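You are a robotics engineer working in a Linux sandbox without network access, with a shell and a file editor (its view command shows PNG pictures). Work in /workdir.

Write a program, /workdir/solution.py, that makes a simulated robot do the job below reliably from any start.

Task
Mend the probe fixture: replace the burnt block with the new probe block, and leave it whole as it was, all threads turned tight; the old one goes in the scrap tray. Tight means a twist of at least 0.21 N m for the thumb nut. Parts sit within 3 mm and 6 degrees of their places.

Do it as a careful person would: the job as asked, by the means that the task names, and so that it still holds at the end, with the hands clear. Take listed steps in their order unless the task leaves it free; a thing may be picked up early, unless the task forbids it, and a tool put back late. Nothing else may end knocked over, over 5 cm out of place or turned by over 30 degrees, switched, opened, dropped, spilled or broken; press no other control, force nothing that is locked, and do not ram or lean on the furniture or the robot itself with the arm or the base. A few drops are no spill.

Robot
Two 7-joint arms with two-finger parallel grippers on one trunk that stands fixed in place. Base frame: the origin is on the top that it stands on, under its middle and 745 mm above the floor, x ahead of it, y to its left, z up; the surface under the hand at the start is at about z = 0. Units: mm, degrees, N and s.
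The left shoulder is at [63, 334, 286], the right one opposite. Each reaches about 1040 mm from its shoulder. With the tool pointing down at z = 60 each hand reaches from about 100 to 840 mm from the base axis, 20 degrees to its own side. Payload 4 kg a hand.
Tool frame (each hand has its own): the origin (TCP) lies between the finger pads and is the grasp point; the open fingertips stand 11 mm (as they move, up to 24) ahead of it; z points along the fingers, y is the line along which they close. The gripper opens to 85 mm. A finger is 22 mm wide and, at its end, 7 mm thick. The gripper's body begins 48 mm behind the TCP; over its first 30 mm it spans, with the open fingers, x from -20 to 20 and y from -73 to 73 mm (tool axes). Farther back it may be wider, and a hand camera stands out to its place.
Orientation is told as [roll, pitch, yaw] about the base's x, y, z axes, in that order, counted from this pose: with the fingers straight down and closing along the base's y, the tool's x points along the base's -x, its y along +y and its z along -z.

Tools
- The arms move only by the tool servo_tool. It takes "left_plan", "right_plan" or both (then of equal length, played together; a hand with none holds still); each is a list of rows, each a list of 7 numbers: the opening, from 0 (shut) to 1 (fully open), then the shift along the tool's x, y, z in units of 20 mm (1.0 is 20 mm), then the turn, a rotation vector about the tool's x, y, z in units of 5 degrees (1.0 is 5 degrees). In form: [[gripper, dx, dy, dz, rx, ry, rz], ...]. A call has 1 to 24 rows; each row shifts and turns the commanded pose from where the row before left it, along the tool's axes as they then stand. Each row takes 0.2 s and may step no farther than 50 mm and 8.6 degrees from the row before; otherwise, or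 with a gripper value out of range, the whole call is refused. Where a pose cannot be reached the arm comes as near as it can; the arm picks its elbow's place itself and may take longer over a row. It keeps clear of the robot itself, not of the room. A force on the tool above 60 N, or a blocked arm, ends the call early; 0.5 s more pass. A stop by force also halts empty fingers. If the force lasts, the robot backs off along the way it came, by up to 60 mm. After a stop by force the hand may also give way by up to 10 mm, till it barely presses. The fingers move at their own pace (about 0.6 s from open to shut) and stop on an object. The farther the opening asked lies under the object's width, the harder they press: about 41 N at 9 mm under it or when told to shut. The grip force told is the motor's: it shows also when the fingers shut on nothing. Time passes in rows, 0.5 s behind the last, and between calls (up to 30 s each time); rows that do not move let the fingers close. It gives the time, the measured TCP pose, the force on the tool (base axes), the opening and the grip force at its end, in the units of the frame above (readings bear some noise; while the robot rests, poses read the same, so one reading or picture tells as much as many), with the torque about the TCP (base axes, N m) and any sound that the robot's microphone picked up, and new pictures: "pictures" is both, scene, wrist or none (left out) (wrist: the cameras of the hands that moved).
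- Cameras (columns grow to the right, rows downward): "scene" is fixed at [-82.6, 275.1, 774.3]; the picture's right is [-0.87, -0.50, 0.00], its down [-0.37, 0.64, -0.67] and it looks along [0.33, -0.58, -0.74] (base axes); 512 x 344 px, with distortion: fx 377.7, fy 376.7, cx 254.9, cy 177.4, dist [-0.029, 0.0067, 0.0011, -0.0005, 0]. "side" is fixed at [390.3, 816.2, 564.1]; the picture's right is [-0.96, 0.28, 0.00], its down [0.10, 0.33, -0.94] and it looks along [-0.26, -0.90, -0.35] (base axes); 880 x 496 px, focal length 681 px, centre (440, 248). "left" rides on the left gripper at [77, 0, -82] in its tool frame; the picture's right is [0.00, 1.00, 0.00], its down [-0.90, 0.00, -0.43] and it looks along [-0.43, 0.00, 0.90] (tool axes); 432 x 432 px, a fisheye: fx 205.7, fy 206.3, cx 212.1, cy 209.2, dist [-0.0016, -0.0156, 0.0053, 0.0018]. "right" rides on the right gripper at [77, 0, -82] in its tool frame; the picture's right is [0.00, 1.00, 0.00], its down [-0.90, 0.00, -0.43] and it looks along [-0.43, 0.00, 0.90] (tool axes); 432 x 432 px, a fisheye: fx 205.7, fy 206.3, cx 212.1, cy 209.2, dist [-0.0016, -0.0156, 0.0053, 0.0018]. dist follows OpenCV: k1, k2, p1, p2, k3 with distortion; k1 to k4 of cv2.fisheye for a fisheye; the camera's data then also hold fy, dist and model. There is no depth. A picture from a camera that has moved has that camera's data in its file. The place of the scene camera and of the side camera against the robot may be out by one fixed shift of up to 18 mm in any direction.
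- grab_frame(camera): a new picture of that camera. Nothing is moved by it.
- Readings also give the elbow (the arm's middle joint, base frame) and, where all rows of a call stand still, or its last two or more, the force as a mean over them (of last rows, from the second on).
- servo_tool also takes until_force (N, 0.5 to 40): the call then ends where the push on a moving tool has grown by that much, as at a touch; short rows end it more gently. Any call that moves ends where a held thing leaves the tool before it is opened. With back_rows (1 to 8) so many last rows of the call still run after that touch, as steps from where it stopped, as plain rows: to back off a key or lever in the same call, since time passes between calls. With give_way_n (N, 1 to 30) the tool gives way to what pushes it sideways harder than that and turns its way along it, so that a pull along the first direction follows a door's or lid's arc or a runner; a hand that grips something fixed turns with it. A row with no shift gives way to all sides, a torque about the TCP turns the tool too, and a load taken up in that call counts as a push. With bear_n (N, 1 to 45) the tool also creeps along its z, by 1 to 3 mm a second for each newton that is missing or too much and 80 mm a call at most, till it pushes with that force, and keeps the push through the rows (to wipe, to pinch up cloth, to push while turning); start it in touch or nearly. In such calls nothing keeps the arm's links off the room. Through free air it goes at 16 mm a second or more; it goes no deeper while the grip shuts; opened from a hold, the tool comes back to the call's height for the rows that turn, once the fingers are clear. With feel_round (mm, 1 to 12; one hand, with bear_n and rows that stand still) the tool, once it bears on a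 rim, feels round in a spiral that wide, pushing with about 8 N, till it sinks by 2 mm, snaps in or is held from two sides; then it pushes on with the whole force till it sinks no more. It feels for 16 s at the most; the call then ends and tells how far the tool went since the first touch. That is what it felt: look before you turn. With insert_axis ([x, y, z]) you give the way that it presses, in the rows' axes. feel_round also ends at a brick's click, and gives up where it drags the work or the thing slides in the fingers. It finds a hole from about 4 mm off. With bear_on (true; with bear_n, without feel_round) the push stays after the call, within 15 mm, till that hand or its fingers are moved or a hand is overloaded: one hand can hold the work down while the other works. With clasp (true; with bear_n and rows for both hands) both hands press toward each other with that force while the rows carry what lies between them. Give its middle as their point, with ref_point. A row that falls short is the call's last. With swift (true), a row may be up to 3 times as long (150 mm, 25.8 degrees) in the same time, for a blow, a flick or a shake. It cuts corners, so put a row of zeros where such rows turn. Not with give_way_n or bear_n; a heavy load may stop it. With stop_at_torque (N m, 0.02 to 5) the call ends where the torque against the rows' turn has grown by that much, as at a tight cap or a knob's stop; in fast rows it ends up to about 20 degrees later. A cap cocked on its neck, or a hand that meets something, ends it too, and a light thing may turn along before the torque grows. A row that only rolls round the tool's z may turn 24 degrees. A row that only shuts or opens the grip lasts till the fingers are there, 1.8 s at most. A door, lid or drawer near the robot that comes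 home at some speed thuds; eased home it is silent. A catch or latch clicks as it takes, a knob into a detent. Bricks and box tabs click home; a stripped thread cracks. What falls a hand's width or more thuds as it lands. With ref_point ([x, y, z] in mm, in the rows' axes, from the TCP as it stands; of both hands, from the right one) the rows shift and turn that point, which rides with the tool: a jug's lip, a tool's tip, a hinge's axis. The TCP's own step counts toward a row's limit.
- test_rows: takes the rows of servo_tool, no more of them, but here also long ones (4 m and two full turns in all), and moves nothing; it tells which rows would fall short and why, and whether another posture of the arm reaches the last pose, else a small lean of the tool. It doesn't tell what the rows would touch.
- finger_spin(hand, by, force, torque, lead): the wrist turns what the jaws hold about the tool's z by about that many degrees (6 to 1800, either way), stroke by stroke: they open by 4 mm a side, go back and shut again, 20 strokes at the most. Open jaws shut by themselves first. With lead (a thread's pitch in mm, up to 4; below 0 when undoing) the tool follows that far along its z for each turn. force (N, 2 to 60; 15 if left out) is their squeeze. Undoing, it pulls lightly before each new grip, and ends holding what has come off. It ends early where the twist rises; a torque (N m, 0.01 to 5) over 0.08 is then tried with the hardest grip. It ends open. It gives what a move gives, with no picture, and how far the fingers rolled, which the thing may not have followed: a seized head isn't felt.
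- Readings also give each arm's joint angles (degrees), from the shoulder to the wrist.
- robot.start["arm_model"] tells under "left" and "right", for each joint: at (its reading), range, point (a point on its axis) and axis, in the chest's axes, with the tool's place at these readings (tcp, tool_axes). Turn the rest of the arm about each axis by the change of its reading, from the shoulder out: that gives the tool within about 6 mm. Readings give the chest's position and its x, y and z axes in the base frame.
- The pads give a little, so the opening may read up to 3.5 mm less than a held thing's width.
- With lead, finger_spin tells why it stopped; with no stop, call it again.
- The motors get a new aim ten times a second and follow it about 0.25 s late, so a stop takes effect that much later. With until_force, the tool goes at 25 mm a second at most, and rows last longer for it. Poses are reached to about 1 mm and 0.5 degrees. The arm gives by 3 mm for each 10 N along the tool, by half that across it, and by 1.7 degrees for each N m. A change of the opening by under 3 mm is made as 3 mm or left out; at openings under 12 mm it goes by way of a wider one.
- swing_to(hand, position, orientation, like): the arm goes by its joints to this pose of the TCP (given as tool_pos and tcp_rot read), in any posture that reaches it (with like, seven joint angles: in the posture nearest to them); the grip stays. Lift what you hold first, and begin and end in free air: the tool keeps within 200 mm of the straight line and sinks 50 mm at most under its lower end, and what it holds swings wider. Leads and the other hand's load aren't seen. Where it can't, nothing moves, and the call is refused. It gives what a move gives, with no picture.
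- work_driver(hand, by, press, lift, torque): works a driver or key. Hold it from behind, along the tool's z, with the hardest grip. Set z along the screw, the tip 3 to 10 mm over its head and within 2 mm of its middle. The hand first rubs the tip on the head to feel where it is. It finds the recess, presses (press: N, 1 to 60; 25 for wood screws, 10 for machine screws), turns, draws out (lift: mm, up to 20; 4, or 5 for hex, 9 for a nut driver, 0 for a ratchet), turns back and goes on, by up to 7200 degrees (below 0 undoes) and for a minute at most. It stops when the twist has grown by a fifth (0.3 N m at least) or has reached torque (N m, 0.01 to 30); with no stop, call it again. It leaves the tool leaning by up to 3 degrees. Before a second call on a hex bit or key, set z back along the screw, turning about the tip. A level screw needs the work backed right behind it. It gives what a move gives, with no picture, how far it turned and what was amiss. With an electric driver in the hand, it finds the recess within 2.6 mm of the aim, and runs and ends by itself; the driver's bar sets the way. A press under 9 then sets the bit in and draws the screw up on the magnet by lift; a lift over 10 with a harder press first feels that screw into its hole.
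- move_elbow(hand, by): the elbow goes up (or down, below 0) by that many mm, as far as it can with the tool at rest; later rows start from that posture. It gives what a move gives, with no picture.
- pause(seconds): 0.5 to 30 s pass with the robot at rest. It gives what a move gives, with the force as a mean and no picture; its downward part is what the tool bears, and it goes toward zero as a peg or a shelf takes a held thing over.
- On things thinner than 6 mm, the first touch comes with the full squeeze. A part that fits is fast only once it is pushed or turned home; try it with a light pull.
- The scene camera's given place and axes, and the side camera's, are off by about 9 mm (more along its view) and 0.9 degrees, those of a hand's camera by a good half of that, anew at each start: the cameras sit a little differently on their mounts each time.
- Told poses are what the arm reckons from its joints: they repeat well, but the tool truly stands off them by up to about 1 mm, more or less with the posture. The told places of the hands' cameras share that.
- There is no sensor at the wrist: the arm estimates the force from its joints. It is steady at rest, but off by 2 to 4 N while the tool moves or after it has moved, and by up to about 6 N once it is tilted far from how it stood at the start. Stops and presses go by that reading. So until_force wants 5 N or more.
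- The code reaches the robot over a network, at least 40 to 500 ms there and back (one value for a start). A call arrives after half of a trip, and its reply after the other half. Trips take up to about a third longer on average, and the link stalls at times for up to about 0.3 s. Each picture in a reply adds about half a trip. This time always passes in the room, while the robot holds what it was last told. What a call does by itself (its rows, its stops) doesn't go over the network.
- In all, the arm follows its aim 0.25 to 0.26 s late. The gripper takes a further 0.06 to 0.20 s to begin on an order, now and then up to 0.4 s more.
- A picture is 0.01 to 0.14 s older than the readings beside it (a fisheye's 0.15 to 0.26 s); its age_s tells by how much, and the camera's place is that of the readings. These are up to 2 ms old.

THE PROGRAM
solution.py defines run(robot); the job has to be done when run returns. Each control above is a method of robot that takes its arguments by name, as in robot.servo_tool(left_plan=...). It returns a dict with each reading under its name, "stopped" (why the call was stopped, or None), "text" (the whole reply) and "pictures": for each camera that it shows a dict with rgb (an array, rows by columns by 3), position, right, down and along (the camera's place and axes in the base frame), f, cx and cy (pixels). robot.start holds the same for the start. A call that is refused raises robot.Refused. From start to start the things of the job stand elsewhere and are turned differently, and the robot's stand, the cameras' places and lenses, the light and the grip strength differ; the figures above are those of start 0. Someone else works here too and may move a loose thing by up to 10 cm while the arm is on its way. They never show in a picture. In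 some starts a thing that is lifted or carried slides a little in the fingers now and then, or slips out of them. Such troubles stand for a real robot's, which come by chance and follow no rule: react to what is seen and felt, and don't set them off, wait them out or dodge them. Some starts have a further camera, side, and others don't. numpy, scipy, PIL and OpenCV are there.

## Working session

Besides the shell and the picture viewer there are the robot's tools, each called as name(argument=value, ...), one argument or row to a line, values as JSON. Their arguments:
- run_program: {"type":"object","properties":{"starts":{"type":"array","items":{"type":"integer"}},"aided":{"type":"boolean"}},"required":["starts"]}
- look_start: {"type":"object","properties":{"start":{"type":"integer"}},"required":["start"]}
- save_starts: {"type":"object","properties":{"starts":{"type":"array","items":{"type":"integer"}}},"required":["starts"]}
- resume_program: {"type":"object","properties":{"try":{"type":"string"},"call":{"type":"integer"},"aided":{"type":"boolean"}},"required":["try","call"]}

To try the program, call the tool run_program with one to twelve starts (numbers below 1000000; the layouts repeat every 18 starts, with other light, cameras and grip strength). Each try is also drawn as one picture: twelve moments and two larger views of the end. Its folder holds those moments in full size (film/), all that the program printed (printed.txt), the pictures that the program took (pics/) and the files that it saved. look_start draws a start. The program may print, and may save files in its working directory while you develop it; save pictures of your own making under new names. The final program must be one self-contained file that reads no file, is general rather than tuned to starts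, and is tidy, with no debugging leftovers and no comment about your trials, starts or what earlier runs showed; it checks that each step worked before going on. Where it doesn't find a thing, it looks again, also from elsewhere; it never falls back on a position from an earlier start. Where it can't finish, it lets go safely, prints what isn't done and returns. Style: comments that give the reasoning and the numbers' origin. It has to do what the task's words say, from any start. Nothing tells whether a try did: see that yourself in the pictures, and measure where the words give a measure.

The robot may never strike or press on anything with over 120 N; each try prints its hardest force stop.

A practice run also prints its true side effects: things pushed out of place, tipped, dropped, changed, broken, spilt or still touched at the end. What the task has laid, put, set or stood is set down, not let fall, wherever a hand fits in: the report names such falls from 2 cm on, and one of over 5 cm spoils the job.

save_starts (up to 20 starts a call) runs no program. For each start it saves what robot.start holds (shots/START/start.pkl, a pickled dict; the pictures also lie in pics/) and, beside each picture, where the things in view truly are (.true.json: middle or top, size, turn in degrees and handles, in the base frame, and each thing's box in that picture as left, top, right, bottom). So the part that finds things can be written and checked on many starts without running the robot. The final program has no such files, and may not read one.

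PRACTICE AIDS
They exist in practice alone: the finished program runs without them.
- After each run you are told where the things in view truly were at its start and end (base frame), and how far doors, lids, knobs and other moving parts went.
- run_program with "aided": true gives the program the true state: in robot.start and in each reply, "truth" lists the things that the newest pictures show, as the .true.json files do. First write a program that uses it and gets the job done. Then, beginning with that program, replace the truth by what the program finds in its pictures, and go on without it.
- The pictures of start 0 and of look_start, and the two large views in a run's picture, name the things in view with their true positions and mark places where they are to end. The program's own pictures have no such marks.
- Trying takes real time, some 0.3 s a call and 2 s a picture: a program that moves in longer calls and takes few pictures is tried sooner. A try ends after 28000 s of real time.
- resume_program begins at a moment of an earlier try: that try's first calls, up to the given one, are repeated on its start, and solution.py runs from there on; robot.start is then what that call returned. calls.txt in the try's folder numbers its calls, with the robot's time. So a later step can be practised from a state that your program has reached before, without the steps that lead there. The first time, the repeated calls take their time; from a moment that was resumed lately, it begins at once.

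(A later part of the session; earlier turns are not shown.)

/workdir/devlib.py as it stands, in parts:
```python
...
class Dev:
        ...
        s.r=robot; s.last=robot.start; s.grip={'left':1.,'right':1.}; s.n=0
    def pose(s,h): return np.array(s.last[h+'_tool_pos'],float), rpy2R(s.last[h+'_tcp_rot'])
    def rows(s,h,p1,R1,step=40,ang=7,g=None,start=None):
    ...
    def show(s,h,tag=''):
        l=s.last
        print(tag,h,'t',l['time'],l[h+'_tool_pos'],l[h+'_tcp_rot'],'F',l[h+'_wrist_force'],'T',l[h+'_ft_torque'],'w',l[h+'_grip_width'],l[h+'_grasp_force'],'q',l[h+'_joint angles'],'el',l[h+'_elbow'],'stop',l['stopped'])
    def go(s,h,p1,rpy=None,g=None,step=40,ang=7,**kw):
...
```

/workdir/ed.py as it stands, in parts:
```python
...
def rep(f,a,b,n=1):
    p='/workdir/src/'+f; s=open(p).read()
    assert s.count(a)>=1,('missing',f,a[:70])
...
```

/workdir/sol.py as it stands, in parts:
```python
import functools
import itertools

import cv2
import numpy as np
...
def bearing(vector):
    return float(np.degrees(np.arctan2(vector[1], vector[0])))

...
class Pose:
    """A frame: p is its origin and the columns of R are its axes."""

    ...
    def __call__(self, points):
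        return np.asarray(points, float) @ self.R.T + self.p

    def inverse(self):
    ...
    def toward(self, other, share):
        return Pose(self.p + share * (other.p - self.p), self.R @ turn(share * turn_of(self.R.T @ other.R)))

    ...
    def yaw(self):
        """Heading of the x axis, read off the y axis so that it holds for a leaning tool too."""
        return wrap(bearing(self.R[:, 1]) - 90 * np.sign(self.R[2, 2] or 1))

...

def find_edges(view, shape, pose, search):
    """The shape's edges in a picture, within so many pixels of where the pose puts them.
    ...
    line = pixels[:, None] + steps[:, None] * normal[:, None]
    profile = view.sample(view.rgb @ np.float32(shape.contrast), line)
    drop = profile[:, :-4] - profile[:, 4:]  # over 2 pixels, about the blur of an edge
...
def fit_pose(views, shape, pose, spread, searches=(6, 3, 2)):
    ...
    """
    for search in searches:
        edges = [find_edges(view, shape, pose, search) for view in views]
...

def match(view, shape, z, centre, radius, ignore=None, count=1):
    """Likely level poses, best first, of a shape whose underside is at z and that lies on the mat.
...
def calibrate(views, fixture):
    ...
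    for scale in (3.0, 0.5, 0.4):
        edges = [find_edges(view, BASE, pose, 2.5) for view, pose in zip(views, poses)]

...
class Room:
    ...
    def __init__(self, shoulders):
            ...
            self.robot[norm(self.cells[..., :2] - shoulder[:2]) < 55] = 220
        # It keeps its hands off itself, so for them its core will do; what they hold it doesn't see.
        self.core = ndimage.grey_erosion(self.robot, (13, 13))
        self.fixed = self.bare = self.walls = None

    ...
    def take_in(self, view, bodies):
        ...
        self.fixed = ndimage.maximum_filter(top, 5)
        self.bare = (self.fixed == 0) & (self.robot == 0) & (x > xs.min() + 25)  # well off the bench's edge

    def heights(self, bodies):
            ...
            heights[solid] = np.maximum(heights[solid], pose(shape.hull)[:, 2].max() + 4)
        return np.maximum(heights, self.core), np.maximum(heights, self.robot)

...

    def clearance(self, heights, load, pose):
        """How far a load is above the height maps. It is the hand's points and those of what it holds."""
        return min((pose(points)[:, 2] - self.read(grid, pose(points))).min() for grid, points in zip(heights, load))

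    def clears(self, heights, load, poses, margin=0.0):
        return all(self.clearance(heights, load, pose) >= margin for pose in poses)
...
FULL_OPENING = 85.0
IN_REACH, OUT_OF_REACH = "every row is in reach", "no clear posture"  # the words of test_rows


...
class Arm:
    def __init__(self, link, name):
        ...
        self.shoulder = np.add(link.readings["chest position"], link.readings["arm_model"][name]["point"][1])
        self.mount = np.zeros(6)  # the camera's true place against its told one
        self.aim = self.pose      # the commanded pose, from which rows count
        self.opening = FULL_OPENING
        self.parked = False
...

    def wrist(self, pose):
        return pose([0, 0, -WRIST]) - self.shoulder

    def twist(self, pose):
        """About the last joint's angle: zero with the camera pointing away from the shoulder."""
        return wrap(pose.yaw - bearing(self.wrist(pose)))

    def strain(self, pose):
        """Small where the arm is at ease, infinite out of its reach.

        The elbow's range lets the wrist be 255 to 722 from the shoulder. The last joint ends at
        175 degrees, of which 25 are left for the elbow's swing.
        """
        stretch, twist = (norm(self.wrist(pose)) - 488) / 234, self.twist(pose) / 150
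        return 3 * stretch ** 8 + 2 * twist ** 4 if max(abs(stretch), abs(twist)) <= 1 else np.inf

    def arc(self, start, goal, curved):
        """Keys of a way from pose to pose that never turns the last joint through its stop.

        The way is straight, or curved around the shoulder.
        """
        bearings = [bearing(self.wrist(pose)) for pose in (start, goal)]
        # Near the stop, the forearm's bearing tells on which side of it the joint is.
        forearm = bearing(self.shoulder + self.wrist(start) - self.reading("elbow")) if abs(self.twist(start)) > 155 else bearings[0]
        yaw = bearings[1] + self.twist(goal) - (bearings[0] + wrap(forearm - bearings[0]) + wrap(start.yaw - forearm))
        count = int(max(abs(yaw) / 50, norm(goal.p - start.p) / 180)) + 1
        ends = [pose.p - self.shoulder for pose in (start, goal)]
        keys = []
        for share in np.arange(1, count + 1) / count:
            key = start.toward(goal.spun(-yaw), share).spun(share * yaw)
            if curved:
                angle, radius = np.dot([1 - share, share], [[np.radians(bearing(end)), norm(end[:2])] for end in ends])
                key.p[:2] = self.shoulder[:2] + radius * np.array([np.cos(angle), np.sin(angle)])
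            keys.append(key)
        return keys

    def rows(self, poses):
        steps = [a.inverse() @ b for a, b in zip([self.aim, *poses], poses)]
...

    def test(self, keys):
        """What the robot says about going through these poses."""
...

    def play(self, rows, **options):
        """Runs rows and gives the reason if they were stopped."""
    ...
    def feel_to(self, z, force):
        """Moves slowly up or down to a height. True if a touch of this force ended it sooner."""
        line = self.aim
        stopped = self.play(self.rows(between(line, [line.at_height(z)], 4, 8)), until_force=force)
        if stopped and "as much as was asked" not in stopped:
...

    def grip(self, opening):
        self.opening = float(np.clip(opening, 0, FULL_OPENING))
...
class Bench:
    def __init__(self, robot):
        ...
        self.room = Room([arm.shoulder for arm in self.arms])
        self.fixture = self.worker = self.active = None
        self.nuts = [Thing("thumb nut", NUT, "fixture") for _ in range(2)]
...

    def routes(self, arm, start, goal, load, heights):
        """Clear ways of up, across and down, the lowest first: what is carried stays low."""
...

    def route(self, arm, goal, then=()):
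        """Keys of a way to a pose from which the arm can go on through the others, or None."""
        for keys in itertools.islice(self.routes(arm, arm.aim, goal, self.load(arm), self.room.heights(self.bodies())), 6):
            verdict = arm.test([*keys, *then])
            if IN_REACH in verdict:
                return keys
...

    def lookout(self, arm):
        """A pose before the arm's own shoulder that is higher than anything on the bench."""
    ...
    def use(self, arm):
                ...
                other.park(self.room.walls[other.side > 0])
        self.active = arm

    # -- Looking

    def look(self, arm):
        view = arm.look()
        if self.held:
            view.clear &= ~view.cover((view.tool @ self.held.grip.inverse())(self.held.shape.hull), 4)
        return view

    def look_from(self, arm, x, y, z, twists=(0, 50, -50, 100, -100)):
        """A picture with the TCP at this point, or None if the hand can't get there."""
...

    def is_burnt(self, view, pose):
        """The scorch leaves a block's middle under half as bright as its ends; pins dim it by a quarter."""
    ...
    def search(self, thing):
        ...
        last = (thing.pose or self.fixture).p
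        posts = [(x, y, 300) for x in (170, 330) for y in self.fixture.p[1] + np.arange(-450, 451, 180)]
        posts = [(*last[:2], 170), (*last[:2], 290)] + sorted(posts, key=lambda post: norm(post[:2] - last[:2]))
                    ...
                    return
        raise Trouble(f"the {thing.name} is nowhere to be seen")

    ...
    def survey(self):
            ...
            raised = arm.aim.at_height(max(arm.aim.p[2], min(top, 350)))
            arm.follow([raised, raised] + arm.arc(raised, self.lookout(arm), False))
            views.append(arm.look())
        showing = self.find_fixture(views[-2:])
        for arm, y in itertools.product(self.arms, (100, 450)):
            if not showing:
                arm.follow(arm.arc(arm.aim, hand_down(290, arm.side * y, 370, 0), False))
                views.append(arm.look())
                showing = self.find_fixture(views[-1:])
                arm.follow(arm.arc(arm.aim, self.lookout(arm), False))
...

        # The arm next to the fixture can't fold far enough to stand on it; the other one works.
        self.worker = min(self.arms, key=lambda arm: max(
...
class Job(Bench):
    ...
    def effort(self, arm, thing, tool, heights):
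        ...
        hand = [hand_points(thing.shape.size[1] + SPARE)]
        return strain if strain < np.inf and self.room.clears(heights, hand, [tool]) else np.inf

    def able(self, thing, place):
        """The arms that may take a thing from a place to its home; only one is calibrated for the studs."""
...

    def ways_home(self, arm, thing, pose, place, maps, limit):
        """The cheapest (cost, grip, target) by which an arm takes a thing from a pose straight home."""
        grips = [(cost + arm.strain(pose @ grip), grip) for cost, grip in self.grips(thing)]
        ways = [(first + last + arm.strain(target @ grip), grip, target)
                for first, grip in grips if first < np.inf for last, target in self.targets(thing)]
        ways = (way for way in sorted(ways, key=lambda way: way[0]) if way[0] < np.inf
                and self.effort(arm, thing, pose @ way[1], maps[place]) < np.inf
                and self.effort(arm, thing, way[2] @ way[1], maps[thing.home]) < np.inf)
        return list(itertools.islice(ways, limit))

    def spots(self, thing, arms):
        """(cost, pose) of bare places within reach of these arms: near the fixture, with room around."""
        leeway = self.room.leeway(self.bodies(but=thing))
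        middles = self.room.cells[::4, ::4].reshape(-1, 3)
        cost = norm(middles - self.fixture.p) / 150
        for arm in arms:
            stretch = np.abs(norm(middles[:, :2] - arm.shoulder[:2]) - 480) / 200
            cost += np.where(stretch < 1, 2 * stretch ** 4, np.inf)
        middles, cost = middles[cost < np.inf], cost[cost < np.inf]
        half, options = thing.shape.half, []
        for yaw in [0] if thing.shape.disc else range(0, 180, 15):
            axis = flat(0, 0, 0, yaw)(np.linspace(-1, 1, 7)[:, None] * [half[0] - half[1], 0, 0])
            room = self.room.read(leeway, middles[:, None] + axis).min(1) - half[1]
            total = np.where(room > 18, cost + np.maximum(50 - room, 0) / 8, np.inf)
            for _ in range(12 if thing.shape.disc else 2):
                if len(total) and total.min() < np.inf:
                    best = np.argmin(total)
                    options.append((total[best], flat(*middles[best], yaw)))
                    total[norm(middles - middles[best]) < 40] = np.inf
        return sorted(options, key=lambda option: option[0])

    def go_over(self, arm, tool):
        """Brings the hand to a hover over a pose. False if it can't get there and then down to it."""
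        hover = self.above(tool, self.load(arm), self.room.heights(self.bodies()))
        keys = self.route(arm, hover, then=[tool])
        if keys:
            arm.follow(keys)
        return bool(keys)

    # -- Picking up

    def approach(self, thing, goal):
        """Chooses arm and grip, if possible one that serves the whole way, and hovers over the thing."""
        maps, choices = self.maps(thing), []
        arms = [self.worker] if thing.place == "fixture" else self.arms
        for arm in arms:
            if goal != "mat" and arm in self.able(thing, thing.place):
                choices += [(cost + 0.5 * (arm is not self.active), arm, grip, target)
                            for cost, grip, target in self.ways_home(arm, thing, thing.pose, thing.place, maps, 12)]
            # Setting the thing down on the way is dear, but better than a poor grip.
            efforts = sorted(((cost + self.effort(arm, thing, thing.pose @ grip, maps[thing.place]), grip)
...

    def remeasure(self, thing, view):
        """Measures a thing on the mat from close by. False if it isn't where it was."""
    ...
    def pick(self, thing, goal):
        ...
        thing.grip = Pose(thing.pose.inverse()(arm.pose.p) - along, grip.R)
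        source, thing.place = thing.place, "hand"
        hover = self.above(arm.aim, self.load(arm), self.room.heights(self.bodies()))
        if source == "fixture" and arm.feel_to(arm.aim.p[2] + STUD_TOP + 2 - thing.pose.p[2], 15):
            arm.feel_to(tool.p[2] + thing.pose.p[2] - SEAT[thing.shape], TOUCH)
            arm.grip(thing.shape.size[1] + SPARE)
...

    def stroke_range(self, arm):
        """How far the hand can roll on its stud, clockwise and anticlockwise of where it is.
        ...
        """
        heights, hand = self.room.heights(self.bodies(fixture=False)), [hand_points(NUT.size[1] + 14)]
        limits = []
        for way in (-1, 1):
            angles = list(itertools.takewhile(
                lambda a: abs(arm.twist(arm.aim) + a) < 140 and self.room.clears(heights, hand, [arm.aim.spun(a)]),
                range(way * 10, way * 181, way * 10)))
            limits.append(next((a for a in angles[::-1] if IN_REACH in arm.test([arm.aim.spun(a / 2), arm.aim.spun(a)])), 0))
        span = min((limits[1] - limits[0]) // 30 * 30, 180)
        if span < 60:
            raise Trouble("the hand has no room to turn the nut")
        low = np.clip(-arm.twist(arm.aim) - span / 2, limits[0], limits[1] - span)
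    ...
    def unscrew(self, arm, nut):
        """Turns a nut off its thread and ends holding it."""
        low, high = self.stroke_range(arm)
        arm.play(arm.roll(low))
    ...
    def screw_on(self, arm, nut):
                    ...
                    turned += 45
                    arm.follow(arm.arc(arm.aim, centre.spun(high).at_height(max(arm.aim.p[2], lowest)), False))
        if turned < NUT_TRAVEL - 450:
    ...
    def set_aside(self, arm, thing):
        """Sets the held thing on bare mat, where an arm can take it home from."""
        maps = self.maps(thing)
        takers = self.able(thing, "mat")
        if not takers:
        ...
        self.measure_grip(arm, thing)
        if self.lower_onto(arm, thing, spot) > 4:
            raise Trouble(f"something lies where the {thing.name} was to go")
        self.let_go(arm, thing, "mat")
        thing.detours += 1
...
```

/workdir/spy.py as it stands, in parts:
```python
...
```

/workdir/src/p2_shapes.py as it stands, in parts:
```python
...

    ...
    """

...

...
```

View /tmp/a.png

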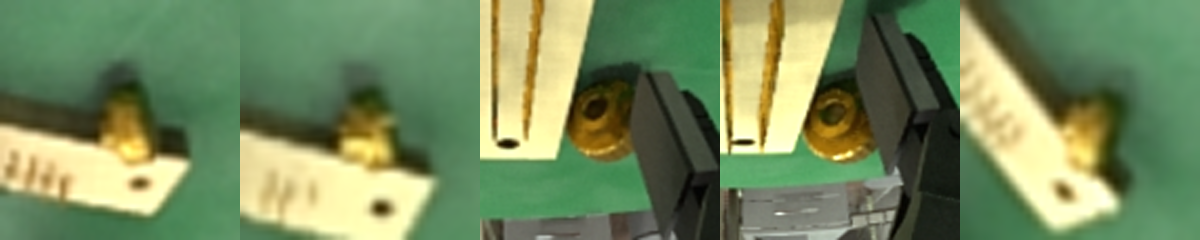

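```bash
cd /workdir && cat > /tmp/e2.py <<'E'
import sys; sys.path.insert(0,'/workdir')
from ed import *
f='p1_geom.py'
rep(f,'''    return float(np.degrees(np.arctan2(vector[1], vector[0])))''','''    return np.degrees(np.arctan2(vector[..., 1], vector[..., 0]))''')
rep(f,'''    """A frame: p is its origin and the columns of R are its axes."""''','''    """A frame: p is its origin and the columns of R are its axes. Both may be stacks of many."""''')
rep(f,'''        return np.asarray(points, float) @ self.R.T + self.p
''','''        return np.asarray(points, float) @ self.R.swapaxes(-1, -2) + (self.p if self.p.ndim == 1 else self.p[:, None])

    @staticmethod
    def stack(poses):
        return Pose([pose.p for pose in poses], [pose.R for pose in poses])
''')
rep(f,'''        return Pose(self.p + share * (other.p - self.p), self.R @ turn(share * turn_of(self.R.T @ other.R)))''','''        shift, rotation = (np.multiply.outer(share, way) for way in (other.p - self.p, turn_of(self.R.T @ other.R)))
        return Pose(self.p + shift, self.R @ turn(rotation))''')
rep(f,'wrap(bearing(self.R[:, 1]) - 90 * np.sign(self.R[2, 2] or 1))','wrap(bearing(self.R[..., 1]) - np.copysign(90, self.R[..., 2, 2]))')

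f='p2_shapes.py'
rep(f,'''contrast weighs red, green and blue so that the shape is
    brighter than what it is seen against. reach''','''Each of its contrasts weighs red, green and blue so that the shape is
    brighter than something it may be seen against. reach''')
rep(f,'colour, contrast, reach=None','colour, contrasts, reach=None')
rep(f,'self.contrast, self.disc = np.array(size, float), colour, contrast, disc','self.contrasts, self.disc = np.array(size, float), colour, contrasts, disc')
rep(f,'(-0.4, -0.4, 1.2))','[(-0.4, -0.4, 1.2)])')
rep(f,'(1, -0.2, -0.2),','[(1, -0.2, -0.2)],',2)
rep(f,'(1, 0, -1.05), disc=True, holes=(0,))','[(1, 0, -1.05), (1.2, -0.5, -0.3)], disc=True, holes=(0,))  # dull, or in glare')
rep(f,'(1.2, -0.5, -0.5))','[(1.2, -0.5, -0.5)])')
cut(f,'        self.direct = False',None,'''        self.direct = False   # whether that grip serves to take it home
        self.stops = []       # where it was picked up without getting home from there
''')

f='p3_vision.py'
rep(f,'def find_edges(view, shape, pose, search):','def find_edges(view, shape, pose, search, contrast):')
rep(f,'np.float32(shape.contrast)','np.float32(contrast)')
cut(f,'    for search in searches:','def match(','''    fits = [fit_edges(views, shape, pose, spread, searches, contrast) for contrast in shape.contrasts]
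    return max(fits, key=lambda fit: fit[1])


def fit_edges(views, shape, pose, spread, searches, contrast):
    cameras = [view.camera for view in views]
    for search in searches:
        edges = [find_edges(view, shape, pose, search, contrast) for view in views]

        def errors(x):  # the last parameter takes up a halo, which widens bright things in a picture
            placed = pose.nudged(x[:6])
            return np.concatenate([edge_errors(v, e, placed, c) + x[6] for v, e, c in zip(views, edges, cameras)])

        if sum(len(e[0]) for e in edges) < 12:
            return pose, 0.0
        x = robust_fit(errors, [*spread, 0.1], max(0.5, search / 5))
        agree = (np.abs(errors(x)) < 1.2).sum() / max(sum(e[3] for e in edges), 24)
        pose = pose.nudged(x[:6])
    return pose, float(agree)


''')
rep(f,'find_edges(view, BASE, pose, 2.5)','find_edges(view, BASE, pose, 2.5, BASE.contrasts[0])')

f='p4_room.py'
cut(f,'        # It keeps its hands off itself','        self.fixed = self.bare','''        # It keeps its hands off these by itself, but doesn't see what they hold.
''')
rep(f,'return np.maximum(heights, self.core), np.maximum(heights, self.robot)','return heights, np.maximum(heights, self.robot)')
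cut(f,'    def clearance(',None,'''    def clearance(self, heights, load, pose):
        """How far a load is above the height maps. It is the hand's points and those of what it holds."""
        placed = [pose(points) for points in load]
        return np.min([(points[..., 2] - self.read(grid, points)).min(-1) for grid, points in zip(heights, placed)], 0)
''')

f='p5_arm.py'
rep(f,'''IN_REACH, OUT_OF_REACH = "every row is in reach", "no clear posture"  # the words of test_rows
''','''CAMERA = np.array([77.0, 0.0, -82.0])  # in tool axes
''')
rep(f,'''        self.mount = np.zeros(6)  # the camera's true place against its told one
''','''        self.mount = np.zeros(6)  # the camera's true place against its told one
        self.calibrated = False
''')
cut(f,'    def wrist(','    def rows(','''    def wrist(self, pose):
        return pose.p - WRIST * pose.R[..., 2] - self.shoulder

    def twist(self, pose):
        """About the last joint's angle: zero with the camera pointing away from the shoulder."""
        return wrap(pose.yaw - bearing(self.wrist(pose)))

    def heading(self, pose):
        """The tool's yaw, counted so that a turn between two never takes the last joint through its stop."""
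        return bearing(self.wrist(pose)) + self.twist(pose)

    def strain(self, pose):
        """Small where the arm is at ease, infinite where it can't be.

        The elbow's range lets the wrist be 254 to 722 from the shoulder. The last joint ends at
        175 degrees, of which 25 are left for the elbow's swing. With its camera the hand is about
        a circle 22 off its axis, whose middle test_rows keeps 130 from an arm's base, 95 from an
        upper arm and 78 from the mast's foot; a little less is asked here, as it has the last word.
        """
        stretch, twist = (norm(self.wrist(pose)) - 488) / 234, self.twist(pose) / 150
        middle, z = (pose.p + 22 * pose.R[..., 0] - 100 * pose.R[..., 2])[..., :2], pose.p[..., 2]
        to_arm = norm(np.abs(middle) - np.abs(self.shoulder[:2]))
        free = (to_arm > np.where(z < 250, 124, 92)) & (norm(middle) > np.where(z < 100, 70, 0))
        return np.where(free & (np.abs(stretch) <= 1) & (np.abs(twist) <= 1), 3 * stretch ** 8 + 2 * twist ** 4, np.inf)[()]

    def arc(self, start, goal):
        """Keys of the straight way from pose to pose, a quarter turn apart at most."""
        heading = self.heading(start)
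        if abs(self.twist(start)) > 155:  # near the stop, the forearm tells on which side of it the joint is
            forearm = bearing(self.shoulder + self.wrist(start) - self.reading("elbow"))
            heading = forearm + wrap(start.yaw - forearm)
        yaw = self.heading(goal) - heading
        count = int(abs(yaw) / 90) + 1
        return [start.toward(goal.spun(-yaw), i / count).spun(yaw * i / count) for i in range(1, count + 1)]

''')
cut(f,'    def test(','    def play(','''    def obstacle(self, keys):
        """Asks the robot: the index of the first of these poses that it can't get to, or None."""
        moves = [i for i, before in enumerate([self.aim, *keys[:-1]]) if max(before.gap(keys[i])) > 0.1]
        text = self.link("test_rows", **{f"{self.name}_plan": self.rows([keys[i] for i in moves])})["text"] if moves else ""
        short = re.search(r"row (\\d+)", text)
        return moves[int(short[1]) - 1] if short else None

''')
cut(f,'        line = self.aim\n','    def grip(','''        stopped = self.play(self.rows(between(self.aim, [self.aim.at_height(z)], 4, 8)), until_force=force)
        if stopped and "as much as was asked" not in stopped:
            raise Trouble(stopped)
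        return bool(stopped)

''')
rep('p1_geom.py','import itertools\n','import itertools\nimport re\n')
open('/workdir/src/p5_arm.py','a').write('''

class Roadmap:
    """Ways from one pose to another through a coarse grid of poses. Low and short ones come first."""

    def __init__(self, arm, room, heights, load, start, goal):
        self.arm, self.room, self.heights, self.load = arm, room, heights, load
        ends, low = (start, goal), min(start.p[2], goal.p[2])
        nodes = [end.moved(rise * UP) for rise in (0, 20, 45, 80, 130, 200) for end in ends]
        columns = len(nodes)
        ys, twists = [end.p[1] for end in ends], [arm.twist(end) for end in ends]
        grid = itertools.product(range(110, 351, 60), np.arange(min(ys) - 140, max(ys) + 141, 70))
        for place in [start.p[:2], goal.p[:2], *grid]:
            for end, twist in zip(ends * 2, [*twists, np.mean(twists) - 45, np.mean(twists) + 45]):
                pose = Pose([*place, low], end.R).spun(bearing(place - arm.shoulder[:2]) + twist - end.yaw)
                lowest = low + max(10 - room.clearance(heights, load, pose), 0)
                # 135 clears the fixture with a part in the hand, and 345 the leaflet.
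                nodes += [pose.at_height(z) for z in sorted({lowest, max(lowest, 135), max(lowest, 345)})]
        usable = arm.strain(Pose.stack(nodes)) < np.inf
        self.nodes = [node for i, node in enumerate(nodes) if usable[i] or i < columns]
        nodes = Pose.stack(self.nodes)
        length, headings = norm(nodes.p[:, None] - nodes.p), arm.heading(nodes)
        height = (nodes.p[:, None, 2] + nodes.p[:, 2]) / 2 - low
        # Height costs more with a part in the hand: the farther it falls, the worse it may land.
        self.cost = 40 + length * (1 + height / (60 if len(load) > 1 else 300)) + 0.7 * np.abs(headings[:, None] - headings)
        self.to_goal = self.cost[:, 1] * (np.arange(len(length)) != 1)
        length[:columns, :columns] = 0
        self.cost[length > 300] = np.inf
        self.clear = {(0, i) for i in range(2, columns, 2)}  # straight up is clear from wherever the hand is

    def passable(self, i, j):
        keys = [self.nodes[i], *self.arm.arc(self.nodes[i], self.nodes[j])]
        for a, b in zip(keys, keys[1:]):
            count = int(max(np.divide(a.gap(b), (10, 6)))) + 1
            way = a.toward(b, np.arange(1, count + 1) / count)
            if self.arm.strain(way).max() == np.inf or self.room.clearance(self.heights, self.load, way).min() < 5:
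                return False
        return True

    def search(self):
        """The legs of a way as pairs of nodes, or None. It is A*, checking a leg only when it is needed."""
        spent, came_from = {0: 0.0}, {}
        for _ in range(1500):
            done = list(spent)
            total = np.array(list(spent.values()))[:, None] + self.cost[done] + 1.3 * self.to_goal
            total[:, done] = np.inf
            row, j = np.unravel_index(np.argmin(total), total.shape)
            i = done[row]
            if total[row, j] == np.inf:
                break
            if (i, j) in self.clear or self.passable(i, j):
                self.clear.add((i, j))
                spent[j], came_from[j] = spent[i] + self.cost[i, j], i
            else:
                self.cost[i, j] = np.inf
            if 1 in spent:
                legs = [(came_from[1], 1)]
                while legs[0][0] != 0:
                    legs.insert(0, (came_from[legs[0][0]], legs[0][0]))
                return legs
        return None

    def way(self, before=(), then=()):
        """Keys of a way that the robot confirms, also with the keys before it and those after it; or None."""
        for _ in range(5):
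            legs = self.search()
            if legs is None:
                break
            arcs = [self.arm.arc(self.nodes[i], self.nodes[j]) for i, j in legs]
            # The arm lags and would cut a corner, so it rests there for a row.
            keys, owners = zip(*[(key, leg) for leg, arc in zip(legs, arcs) for key in [*arc, arc[-1]]][:-1])
            short = self.arm.obstacle([*before, *keys, *then])
            if short is None:
                return list(keys)
            if not 0 <= short - len(before) < len(keys):
                break
            i, j = owners[short - len(before)]
            self.cost[i if j == 1 else slice(None), j] = np.inf
        return None
''')

f='p6_bench.py'
rep(f,'self.fixture = self.worker = self.active = None','self.fixture = self.active = None\n        self.base_views = []  # pictures of the fixture that serve to calibrate the cameras')
cut(f,'    def routes(','    def lookout(','''    def route(self, arm, goal, then=()):
        """Keys of a way to a pose from which the arm can go on through the others, or None."""
        return Roadmap(arm, self.room, self.room.heights(self.bodies()), self.load(arm), arm.aim, goal).way(then=then)

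''')
rep(f,'''        self.active = arm

''','''        self.active = arm

    def move_fixture(self, pose):
        """Corrects the fixture's pose, and with it that of the parts on it."""
        for thing in self.things:
            if thing.place == "fixture" and thing.pose is not None:
                thing.pose = pose @ self.fixture.inverse() @ thing.pose
        self.fixture = pose

''')
cut(f,'    def look_from(','    def is_burnt(','''    def watch(self, arm, point, distance, count=1):
        """Pictures of a point from about this distance, each from another side, as far as the hand gets there."""
        offsets = range(-210, 211, 70)
        poses = [hand_down(point[0] + x, point[1] + y, z, yaw) for x in offsets for y in offsets
                 for z in distance - np.array([130, 85, 40]) for yaw in range(0, 360, 30)]
        stack = Pose.stack(poses)
        x, y, z = (np.einsum("nij,ni->nj", stack.R, point - stack.p) - CAMERA).T
        # The camera sees well from 35 degrees toward the fingers to 20 away from them.
        cost = (((np.degrees(np.arctan2(x, z)) + 10) / 25) ** 2 + (np.degrees(np.arctan2(y, z)) / 35) ** 2
                + ((norm(np.c_[x, y, z]) - distance) / 70) ** 2 + arm.strain(stack))
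        heights, views = self.room.heights(self.bodies()), []
        for _ in range(count + 4):
            order = np.argsort(cost + np.abs(arm.twist(stack) - arm.twist(arm.aim)) / 400)
            best = next((i for i in order[cost[order] < 7] if self.room.clearance(heights, self.load(arm), poses[i]) > 12), None)
            if best is None or len(views) == count:
                break
            keys = self.route(arm, poses[best])
            alike = np.exp(-(wrap(stack.yaw - poses[best].yaw) / 50) ** 2)
            cost += 5 * alike * (1 if keys else norm(stack.p - poses[best].p) < 100)
            if keys:
                arm.follow(keys)
                views.append(self.look(arm))
        return views

    def calibrate(self, arm):
        """Measures the arm's camera against the fixture, once."""
        if not arm.calibrated:
            views = self.watch(arm, self.fixture.p, 230, 3 if any(other.calibrated for other in self.arms) else 4)
            self.base_views += views
            fixture, agree = calibrate(self.base_views, self.fixture)
            print("calibrated", arm.name, len(views), round(agree, 2), np.round(arm.mount, 1), np.round(fixture.p, 1))
            if len(views) < 2 or agree < 0.6:
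                raise Trouble("the fixture can't be measured well enough")
            self.move_fixture(fixture)
            arm.calibrated = True

''')
cut(f,'        posts = [(x, y, 300)','        raise Trouble(f"the {thing.name} is nowhere','''        posts = [np.array([x, y, 0]) for x in (120, 300) for y in self.fixture.p[1] + np.arange(-450, 451, 180)]
        posts = [(last, 240), (last, 380)] + [(post, 380) for post in sorted(posts, key=lambda post: norm(post - last))]
        for arm in [self.active] + [arm for arm in self.arms if arm is not self.active and not self.held]:
            self.use(arm)
            for post, distance in posts:
                if self.find(thing, self.watch(arm, post * [1, 1, 0], distance)):
                    return
''')
rep(f,', self.lookout(arm), False))',', self.lookout(arm)))',2)
rep(f,'370, 0), False))','370, 0)))')
cut(f,'        # The arm next to the fixture',None,'''        # An arm next to the fixture can't fold far enough to stand on it; the other one begins.
        arm = min(self.arms, key=lambda arm: max(abs(norm(self.seat(nut).p[:2] - arm.shoulder[:2]) - 488) for nut in self.nuts))
        self.use(arm)
        views = views[-2:] + self.watch(arm, self.fixture.p, 400)
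        self.base_views = self.find_fixture(views)
        for thing in (self.fresh, self.tray):
            self.find(thing, views)
        for view in views:
            self.room.take_in(view, self.bodies())
        self.calibrate(arm)
        for thing in (*self.nuts, self.plate, self.burnt):
            thing.pose, thing.place = self.seat(thing), "fixture"
        for thing in (self.fresh, self.tray):
            if not self.find(thing, views + self.base_views[-4:]):
                self.search(thing)
        for view in self.base_views:
            self.room.take_in(view, self.bodies())
''')
rep(f,'''        showing = self.find_fixture(views[-2:])
''','''        self.find_fixture(views[-2:])
''')
rep(f,'            if not showing:\n','            if self.fixture is None:\n')
rep(f,'showing = self.find_fixture(views[-1:])','self.find_fixture(views[-1:])')
rep(f,'        if not showing:\n','        if self.fixture is None:\n')

f='p7_job.py'
rep(f,'self.room.clears(heights, hand, [tool])','self.room.clearance(heights, hand, tool) >= 0')
cut(f,'    def able(','    def ways_home(','')
cut(f,'    def spots(','    def remeasure(','''    def spots(self, thing, arms):
        """(cost, pose) of bare places within reach of these arms: near the fixture, with room around."""
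        leeway = self.room.leeway(self.bodies(but=thing))
        middles = self.room.cells[::4, ::4].reshape(-1, 3)
        cost = norm(middles - self.fixture.p) / 150 + np.maximum(130 - self.room.read(self.room.openness, middles), 0) / 40
        for arm in arms:
            stretch = np.abs(norm(middles[:, :2] - arm.shoulder[:2]) - 480) / 210
            cost += np.where(stretch < 1, 2 * stretch ** 4, np.inf)
        for stop in thing.stops:
            cost += 4 * (norm(middles - stop) < 70)
        middles, cost = middles[cost < np.inf], cost[cost < np.inf]
        half, options = thing.shape.half, []
        for yaw in [0] if thing.shape.disc else range(0, 180, 15):
            axis = flat(0, 0, 0, yaw)(np.linspace(-1, 1, 7)[:, None] * [half[0] - half[1], 0, 0])
            room = self.room.read(leeway, middles[:, None] + axis).min(1) - half[1]
            total = np.where(room > 12, cost + np.maximum(45 - room, 0) / 10, np.inf)
            for _ in range(12 if thing.shape.disc else 3):
                if len(total) and total.min() < np.inf:
                    best = np.argmin(total)
                    options.append((total[best], flat(*middles[best], yaw)))
                    total[norm(middles - middles[best]) < 40] = np.inf
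        return sorted(options, key=lambda option: option[0])

    def stations(self, arm, thing):
        """(cost, pose) of places where this arm may set a thing down for an arm to take it home from."""
        maps, options = self.maps(thing), []
        for taker in self.arms:
            for cost, spot in self.spots(thing, {arm, taker})[:12]:
                for onward, _, _ in self.ways_home(taker, thing, spot, "mat", maps, 1):
                    total = cost + onward + self.change(taker, arm) + 4 * (taker in thing.unfit)
                    options += [(total, spot.spun(spin)) for spin in thing.shape.symmetry]
        return options

    def change(self, arm, before):
        """The cost of changing arms."""
        return 0 if arm is before else 1 if arm.calibrated else 1.5

    def carry(self, arm, thing, grip, options, place, before=()):
        """The best of these (cost, pose) options that the arm can carry the thing to, with the way to a hover over it.

        The way begins where the arm is, or at the end of the keys before it.
        """
        start, load, maps = (before or [arm.aim])[-1], load_of(thing.shape, grip), self.maps(thing)
        costs = [cost + self.effort(arm, thing, pose @ grip, maps[place]) + abs(arm.twist(pose @ grip) - arm.twist(start)) / 300
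                 for cost, pose in options]
        for index in [i for i in np.argsort(costs) if costs[i] < np.inf][:3 if before else 8]:
            tool = options[index][1] @ grip
            keys = Roadmap(arm, self.room, maps["mat"], load, start, self.above(tool, load, maps["mat"])).way(before, [tool])
            if keys:
                return index, keys
        return None, None

    # -- Picking up

    def approach(self, thing, goal):
        """Chooses arm and grip, if possible one that serves the whole way, and hovers over the thing."""
        maps, choices = self.maps(thing), []
        for arm in self.arms:
            extra = self.change(arm, self.active) + 4 * (arm in thing.unfit)
            if goal != "mat":
                ways = self.ways_home(arm, thing, thing.pose, thing.place, maps, 8)
                choices += [(cost + extra, arm, grip, True) for cost, grip in ways]
            # Setting the thing down on the way is dear, but better than a poor grip.
            efforts = sorted(((cost + self.effort(arm, thing, thing.pose @ grip, maps[thing.place]), grip)
                              for cost, grip in self.grips(thing)), key=lambda option: option[0])
            detour = (3 if thing.home == "fixture" else 6) + 3 * len(thing.stops) + extra
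            choices += [(cost + detour, arm, grip, False) for cost, grip in efforts[:8] if cost < np.inf]
        stations = functools.cache(lambda arm: self.stations(arm, thing))
        for _, arm, grip, direct in sorted(choices, key=lambda choice: choice[0]):
            self.use(arm)
            self.calibrate(arm)
            arm.opening, tool = thing.shape.size[1] + SPARE, thing.pose @ grip
            keys = self.route(arm, self.above(tool, self.load(arm), self.room.heights(self.bodies())), then=[tool])
            if keys:
                before = [*keys, tool, self.above(tool, load_of(thing.shape, grip), maps["mat"])]
                options, place = (self.targets(thing), thing.home) if direct else (stations(arm), "mat")
                if self.carry(arm, thing, grip, options, place, before)[1]:
                    thing.direct = direct
                    arm.follow(keys)
                    return arm, grip
        raise Trouble(f"no hand can take the {thing.name} anywhere")

    def remeasure_fixture(self, view):
        """The arm errs by up to 1 mm with its posture, so the base is measured anew from each."""
        pose, agree = fit_pose([view], BASE, self.fixture, [1, 1, 0, 0, 0, 0.5], (3, 2))
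        if agree > 0.5:
            self.move_fixture(pose)

''')
cut(f,'    def ways_home(','    def spots(','''    def ways_home(self, arm, thing, pose, place, maps, limit):
        """The cheapest (cost, grip) by which an arm takes a thing from a pose straight home."""
        grips, targets, ways = list(self.grips(thing)), self.targets(thing), []
        for cost, grip in grips:
            cost += arm.strain(pose @ grip)
            if cost < np.inf:
                costs = [last for last, _ in targets] + arm.strain(Pose.stack([target @ grip for _, target in targets]))
                ways += [(cost + costs[i], grip, targets[i][1]) for i in np.argsort(costs)[:4] if costs[i] < np.inf]
        found = {}
        for cost, grip, target in sorted(ways, key=lambda way: way[0]):
            if (len(found) < limit and grip not in found and self.effort(arm, thing, pose @ grip, maps[place]) < np.inf
                    and self.effort(arm, thing, target @ grip, maps[thing.home]) < np.inf):
                found[grip] = cost
        return [(cost, grip) for grip, cost in found.items()]

''')
rep(f,'for onward, _, _ in self.ways_home','for onward, _ in self.ways_home')
rep(f,'self.room.clears(heights, hand, [arm.aim.spun(a)])','self.effort(arm, nut, arm.aim.spun(a), heights) < np.inf')
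rep(f,'heights, hand = self.room.heights(self.bodies(fixture=False)), [hand_points(NUT.size[1] + 14)]\n        limits = []','heights, limits = self.maps(nut)["fixture"], []')
rep(f,'def stroke_range(self, arm):','def stroke_range(self, arm, nut):')
rep(f,'self.stroke_range(arm)','self.stroke_range(arm, nut)',2)
rep(f,'if IN_REACH in arm.test([arm.aim.spun(a / 2), arm.aim.spun(a)])','if arm.obstacle([arm.aim.spun(a / 2), arm.aim.spun(a)]) is None')
rep(f,'''            raise Trouble("the hand has no room''','''            nut.unfit.add(arm)
            raise Trouble("the hand has no room''')
rep(f,'lowest)), False))','lowest))))')
cut(f,'        maps = self.maps(thing)\n        takers','        if self.lower_onto(arm, thing, spot) > 4','''        options = self.stations(arm, thing)
        index, keys = self.carry(arm, thing, thing.grip, options, "mat")
        if keys is None:
            raise Trouble(f"there is no room to set the {thing.name} down")
        arm.follow(keys)
        spot = options[index][1]
        self.measure_grip(arm, thing)
''')
rep(f,'        thing.detours += 1\n','')
cut(f,'        heights = self.maps(thing)[thing.home]','        view = self.measure_grip(arm, thing)','''        index, keys = self.carry(arm, thing, thing.grip, self.targets(thing), thing.home)
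        if keys is None:
            thing.direct = False
            return
        arm.follow(keys)
''')
rep(f,'''        source, thing.place = thing.place, "hand"
''','''        source, thing.place = thing.place, "hand"
        if source == "mat":
            thing.stops.append(thing.pose.p)
''')
cut(f,'        if short > 2.5:  # it stands','        if short > 2.5:\n            raise','''        for search in ({}, {"feel_round": 4}):  # it may stand on a stud's tip or on the shoulder under it
            if short > 2.5:
                arm.play(arm.still(4), bear_n=8, **search)
                arm.feel_to(arm.aim.p[2] - 3, 5)  # a stop at a touch also takes back what is left of the spiral
                short = self.underside(arm, thing) - target.p[2]
                print("felt", round(short, 1))
''')
rep('p2_shapes.py','''without getting home from there
''','''without getting home from there
        self.unfit = set()    # arms that turned out to have no room to work on it
''')
rep('p4_room.py','''well off the bench's edge''','''well off the bench's edge
        self.openness = ndimage.distance_transform_edt((self.fixed < 60) & (self.robot == 0)) * self.CELL''')
rep('p4_room.py','self.fixed = self.bare = self.walls = None','self.fixed = self.bare = self.openness = self.walls = None')
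E
python /tmp/e2.py && ./build.sh && python -c "import sol" && python -m pyflakes sol.py 2>&1 | head; python - <<'E'
import replay
R=replay.Fake('016_start2',999).R
t=[r['text'] for n,r in R if n=='test_rows']
print(repr(t[0])); print(repr([x for x in t if 'every' not in x][0]))
E
```

```text
python3.13: No module named pyflakes
'every row is in reach'
'left hand would fall short: row 2 (row 2: the arm would meet the other arm; short by 108.0 mm and 9.0 degrees; another posture of the arm reaches the last pose)'
```

```bash
cd /workdir && cp dev_solution.py solution.py && cat > mock.py <<'E'
# kinematic mock without pictures: planning only. State comes from a replay of an old run.
import sys,time,pickle,replay,numpy as np,sol
from sol import *
from devlib import R2rpy,rpy2R
class Mock:
    class Refused(Exception): pass
    def __init__(s,rd): s.start=dict(rd); s.rd=dict(rd); s.job=None; s.path=0
    def test_rows(s,**k): return dict(text='every row is in reach',stopped=None)
    def swing_to(s,hand,position,orientation,like): s.rd[hand+'_tool_pos']=position; s.rd[hand+'_tcp_rot']=orientation; return {**s.rd,'stopped':None}
    def servo_tool(s,**k):
        h='left' if 'left_plan' in k else 'right'; p=Pose(s.rd[h+'_tool_pos'],rpy2R(s.rd[h+'_tcp_rot']))
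        for r in k[h+'_plan']: p=p.nudged(np.multiply(r[1:],[20,20,20,5,5,5]))
        s.rd[h+'_tool_pos']=p.p.tolist(); s.rd[h+'_tcp_rot']=R2rpy(p.R).tolist(); s.rd[h+'_grip_width']=85*r[0]; return {**s.rd,'stopped':None}
class J(Job):
    def look(s,arm): return None
    def calibrate(s,arm): arm.calibrated=True
    def remeasure_fixture(s,v): pass
    def remeasure(s,t,v): return True
    def measure_grip(s,a,t): pass
    def holds(s,a,t): return True
    def unscrew(s,a,n): print('   range',s.stroke_range(a,n))
    def screw_on(s,a,n): print('   range',s.stroke_range(a,n)); n.pose=s.seat(n); n.place='fixture'
    def lower_onto(s,a,t,target): a.follow([target@t.grip]); return 0
    def let_go(s,a,t,place): Job.let_go(s,a,t,place); print('  ',t.name,a.name,place,np.round(t.pose.p[:2]),round(t.pose.yaw),'lean',round(180-a.pose.tilt),'t',round(time.time()-T0))
    def survey(s): pass
def make(run,n):
    m,o=replay.replay(run,n); j=J(Mock(o.link.readings))
    cv=lambda p:p and Pose(p.p,p.R)
    j.fixture=cv(o.fixture); j.room.seen,j.room.pale=o.room.seen,o.room.pale
    for a,b in zip(j.things,o.things): a.pose,a.place=cv(b.pose),b.place
    for t in (*j.nuts,j.plate,j.burnt): t.pose,t.place=j.seat(t),'fixture'
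    v=View(o.link.robot.start['pictures']['left'],j.arms[0]); v.clear[:]=False; j.room.take_in(v,j.bodies()); j.room.take_in=lambda *a:None
    for a,b in zip(j.arms,o.arms): a.parked=b.parked
    j.active=j.arms[o.active.name=='right']; j.active.calibrated=True
    return j
if __name__=='__main__':
    sol.fit_pose=lambda v,sh,p,*a:(p,1)
    for run,n in zip(sys.argv[1::2],sys.argv[2::2]):
        j=make(run,int(n)); T0=time.time(); print(run); sol.print=lambda *a: print(*a) if 'Trouble' in a[0] else None
        try: j.mend()
        except Trouble as t: print('FAIL',t)
E
python mock.py 016_start9 25 016_start8 25 016_start0 25 2>&1 | tail -50
```

```text
016_start9
   range (np.float64(-81.18493314520111), np.float64(98.81506685479889))
   thumb nut left mat [  32. -168.] 90 lean 0 t 1
   range (np.float64(-77.48213655514445), np.float64(102.51786344485555))
   thumb nut left mat [ 112. -184.] 90 lean 0 t 2
   guide plate left mat [ -32. -184.] 90 lean 0 t 4
   burnt block left tray [ 215. -309.] 77 lean 0 t 5
   probe block right fixture [126. -15.] 90 lean 0 t 6
   guide plate left fixture [126. -15.] 90 lean 0 t 6
   range (np.float64(-81.18493314520106), np.float64(98.81506685479894))
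   range (np.float64(-77.48213655514448), np.float64(102.51786344485552))
016_start8
   range (np.float64(-76.43077192143221), np.float64(103.56922807856779))
   thumb nut left mat [  64. -168.] 90 lean 0 t 1
   range (np.float64(-101.72220409088376), np.float64(78.27779590911624))
   thumb nut left mat [ 208. -216.] 90 lean 0 t 2
   guide plate left mat [   0. -168.] 90 lean 0 t 4
   burnt block left tray [ 199. -372.] 85 lean 10 t 5
   probe block right fixture [177. -65.] 90 lean 0 t 6
   guide plate left fixture [177. -65.] 90 lean 0 t 7
   range (np.float64(-76.43077192143221), np.float64(103.56922807856779))
   range (np.float64(-71.72220409088376), np.float64(108.27779590911624))
016_start0
   range (np.float64(0.0), np.float64(90.0))
   thumb nut left mat [ 272. -120.] 90 lean 0 t 1
   range (np.float64(-78.12667699324822), np.float64(101.87332300675178))
   thumb nut left mat [  64. -168.] 90 lean 0 t 2
   guide plate left mat [272. -24.] 150 lean 10 t 4
   burnt block left mat [352.  40.] 150 lean 10 t 6
   burnt block right tray [ 134. -577.] 82 lean 10 t 7
   probe block left fixture [ 177. -265.] 90 lean 10 t 7
   guide plate left fixture [ 177. -265.] 90 lean 10 t 8
   range (np.float64(0.0), np.float64(90.0))
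   range (np.float64(-78.12667699324817), np.float64(101.87332300675183))
```

```bash
cd /workdir && python - <<'E'
from ed import *
rep('p4_room.py','(self.fixed < 60) & (self.robot == 0))','(self.fixed < 60) & (self.robot == 0) & (x > xs.min()))')
rep('p5_arm.py','z < 250, 124, 92','z < 250, 122, 92')
E
./build.sh; sed -i "s/'The fixture')) or/'The fixture','calibrated')) or/; s/notes\[:3\]+notes\[3:\]\[-4:\]/notes[:4]+notes[4:][-3:]/" spy.py
```

```text
(no output)
```

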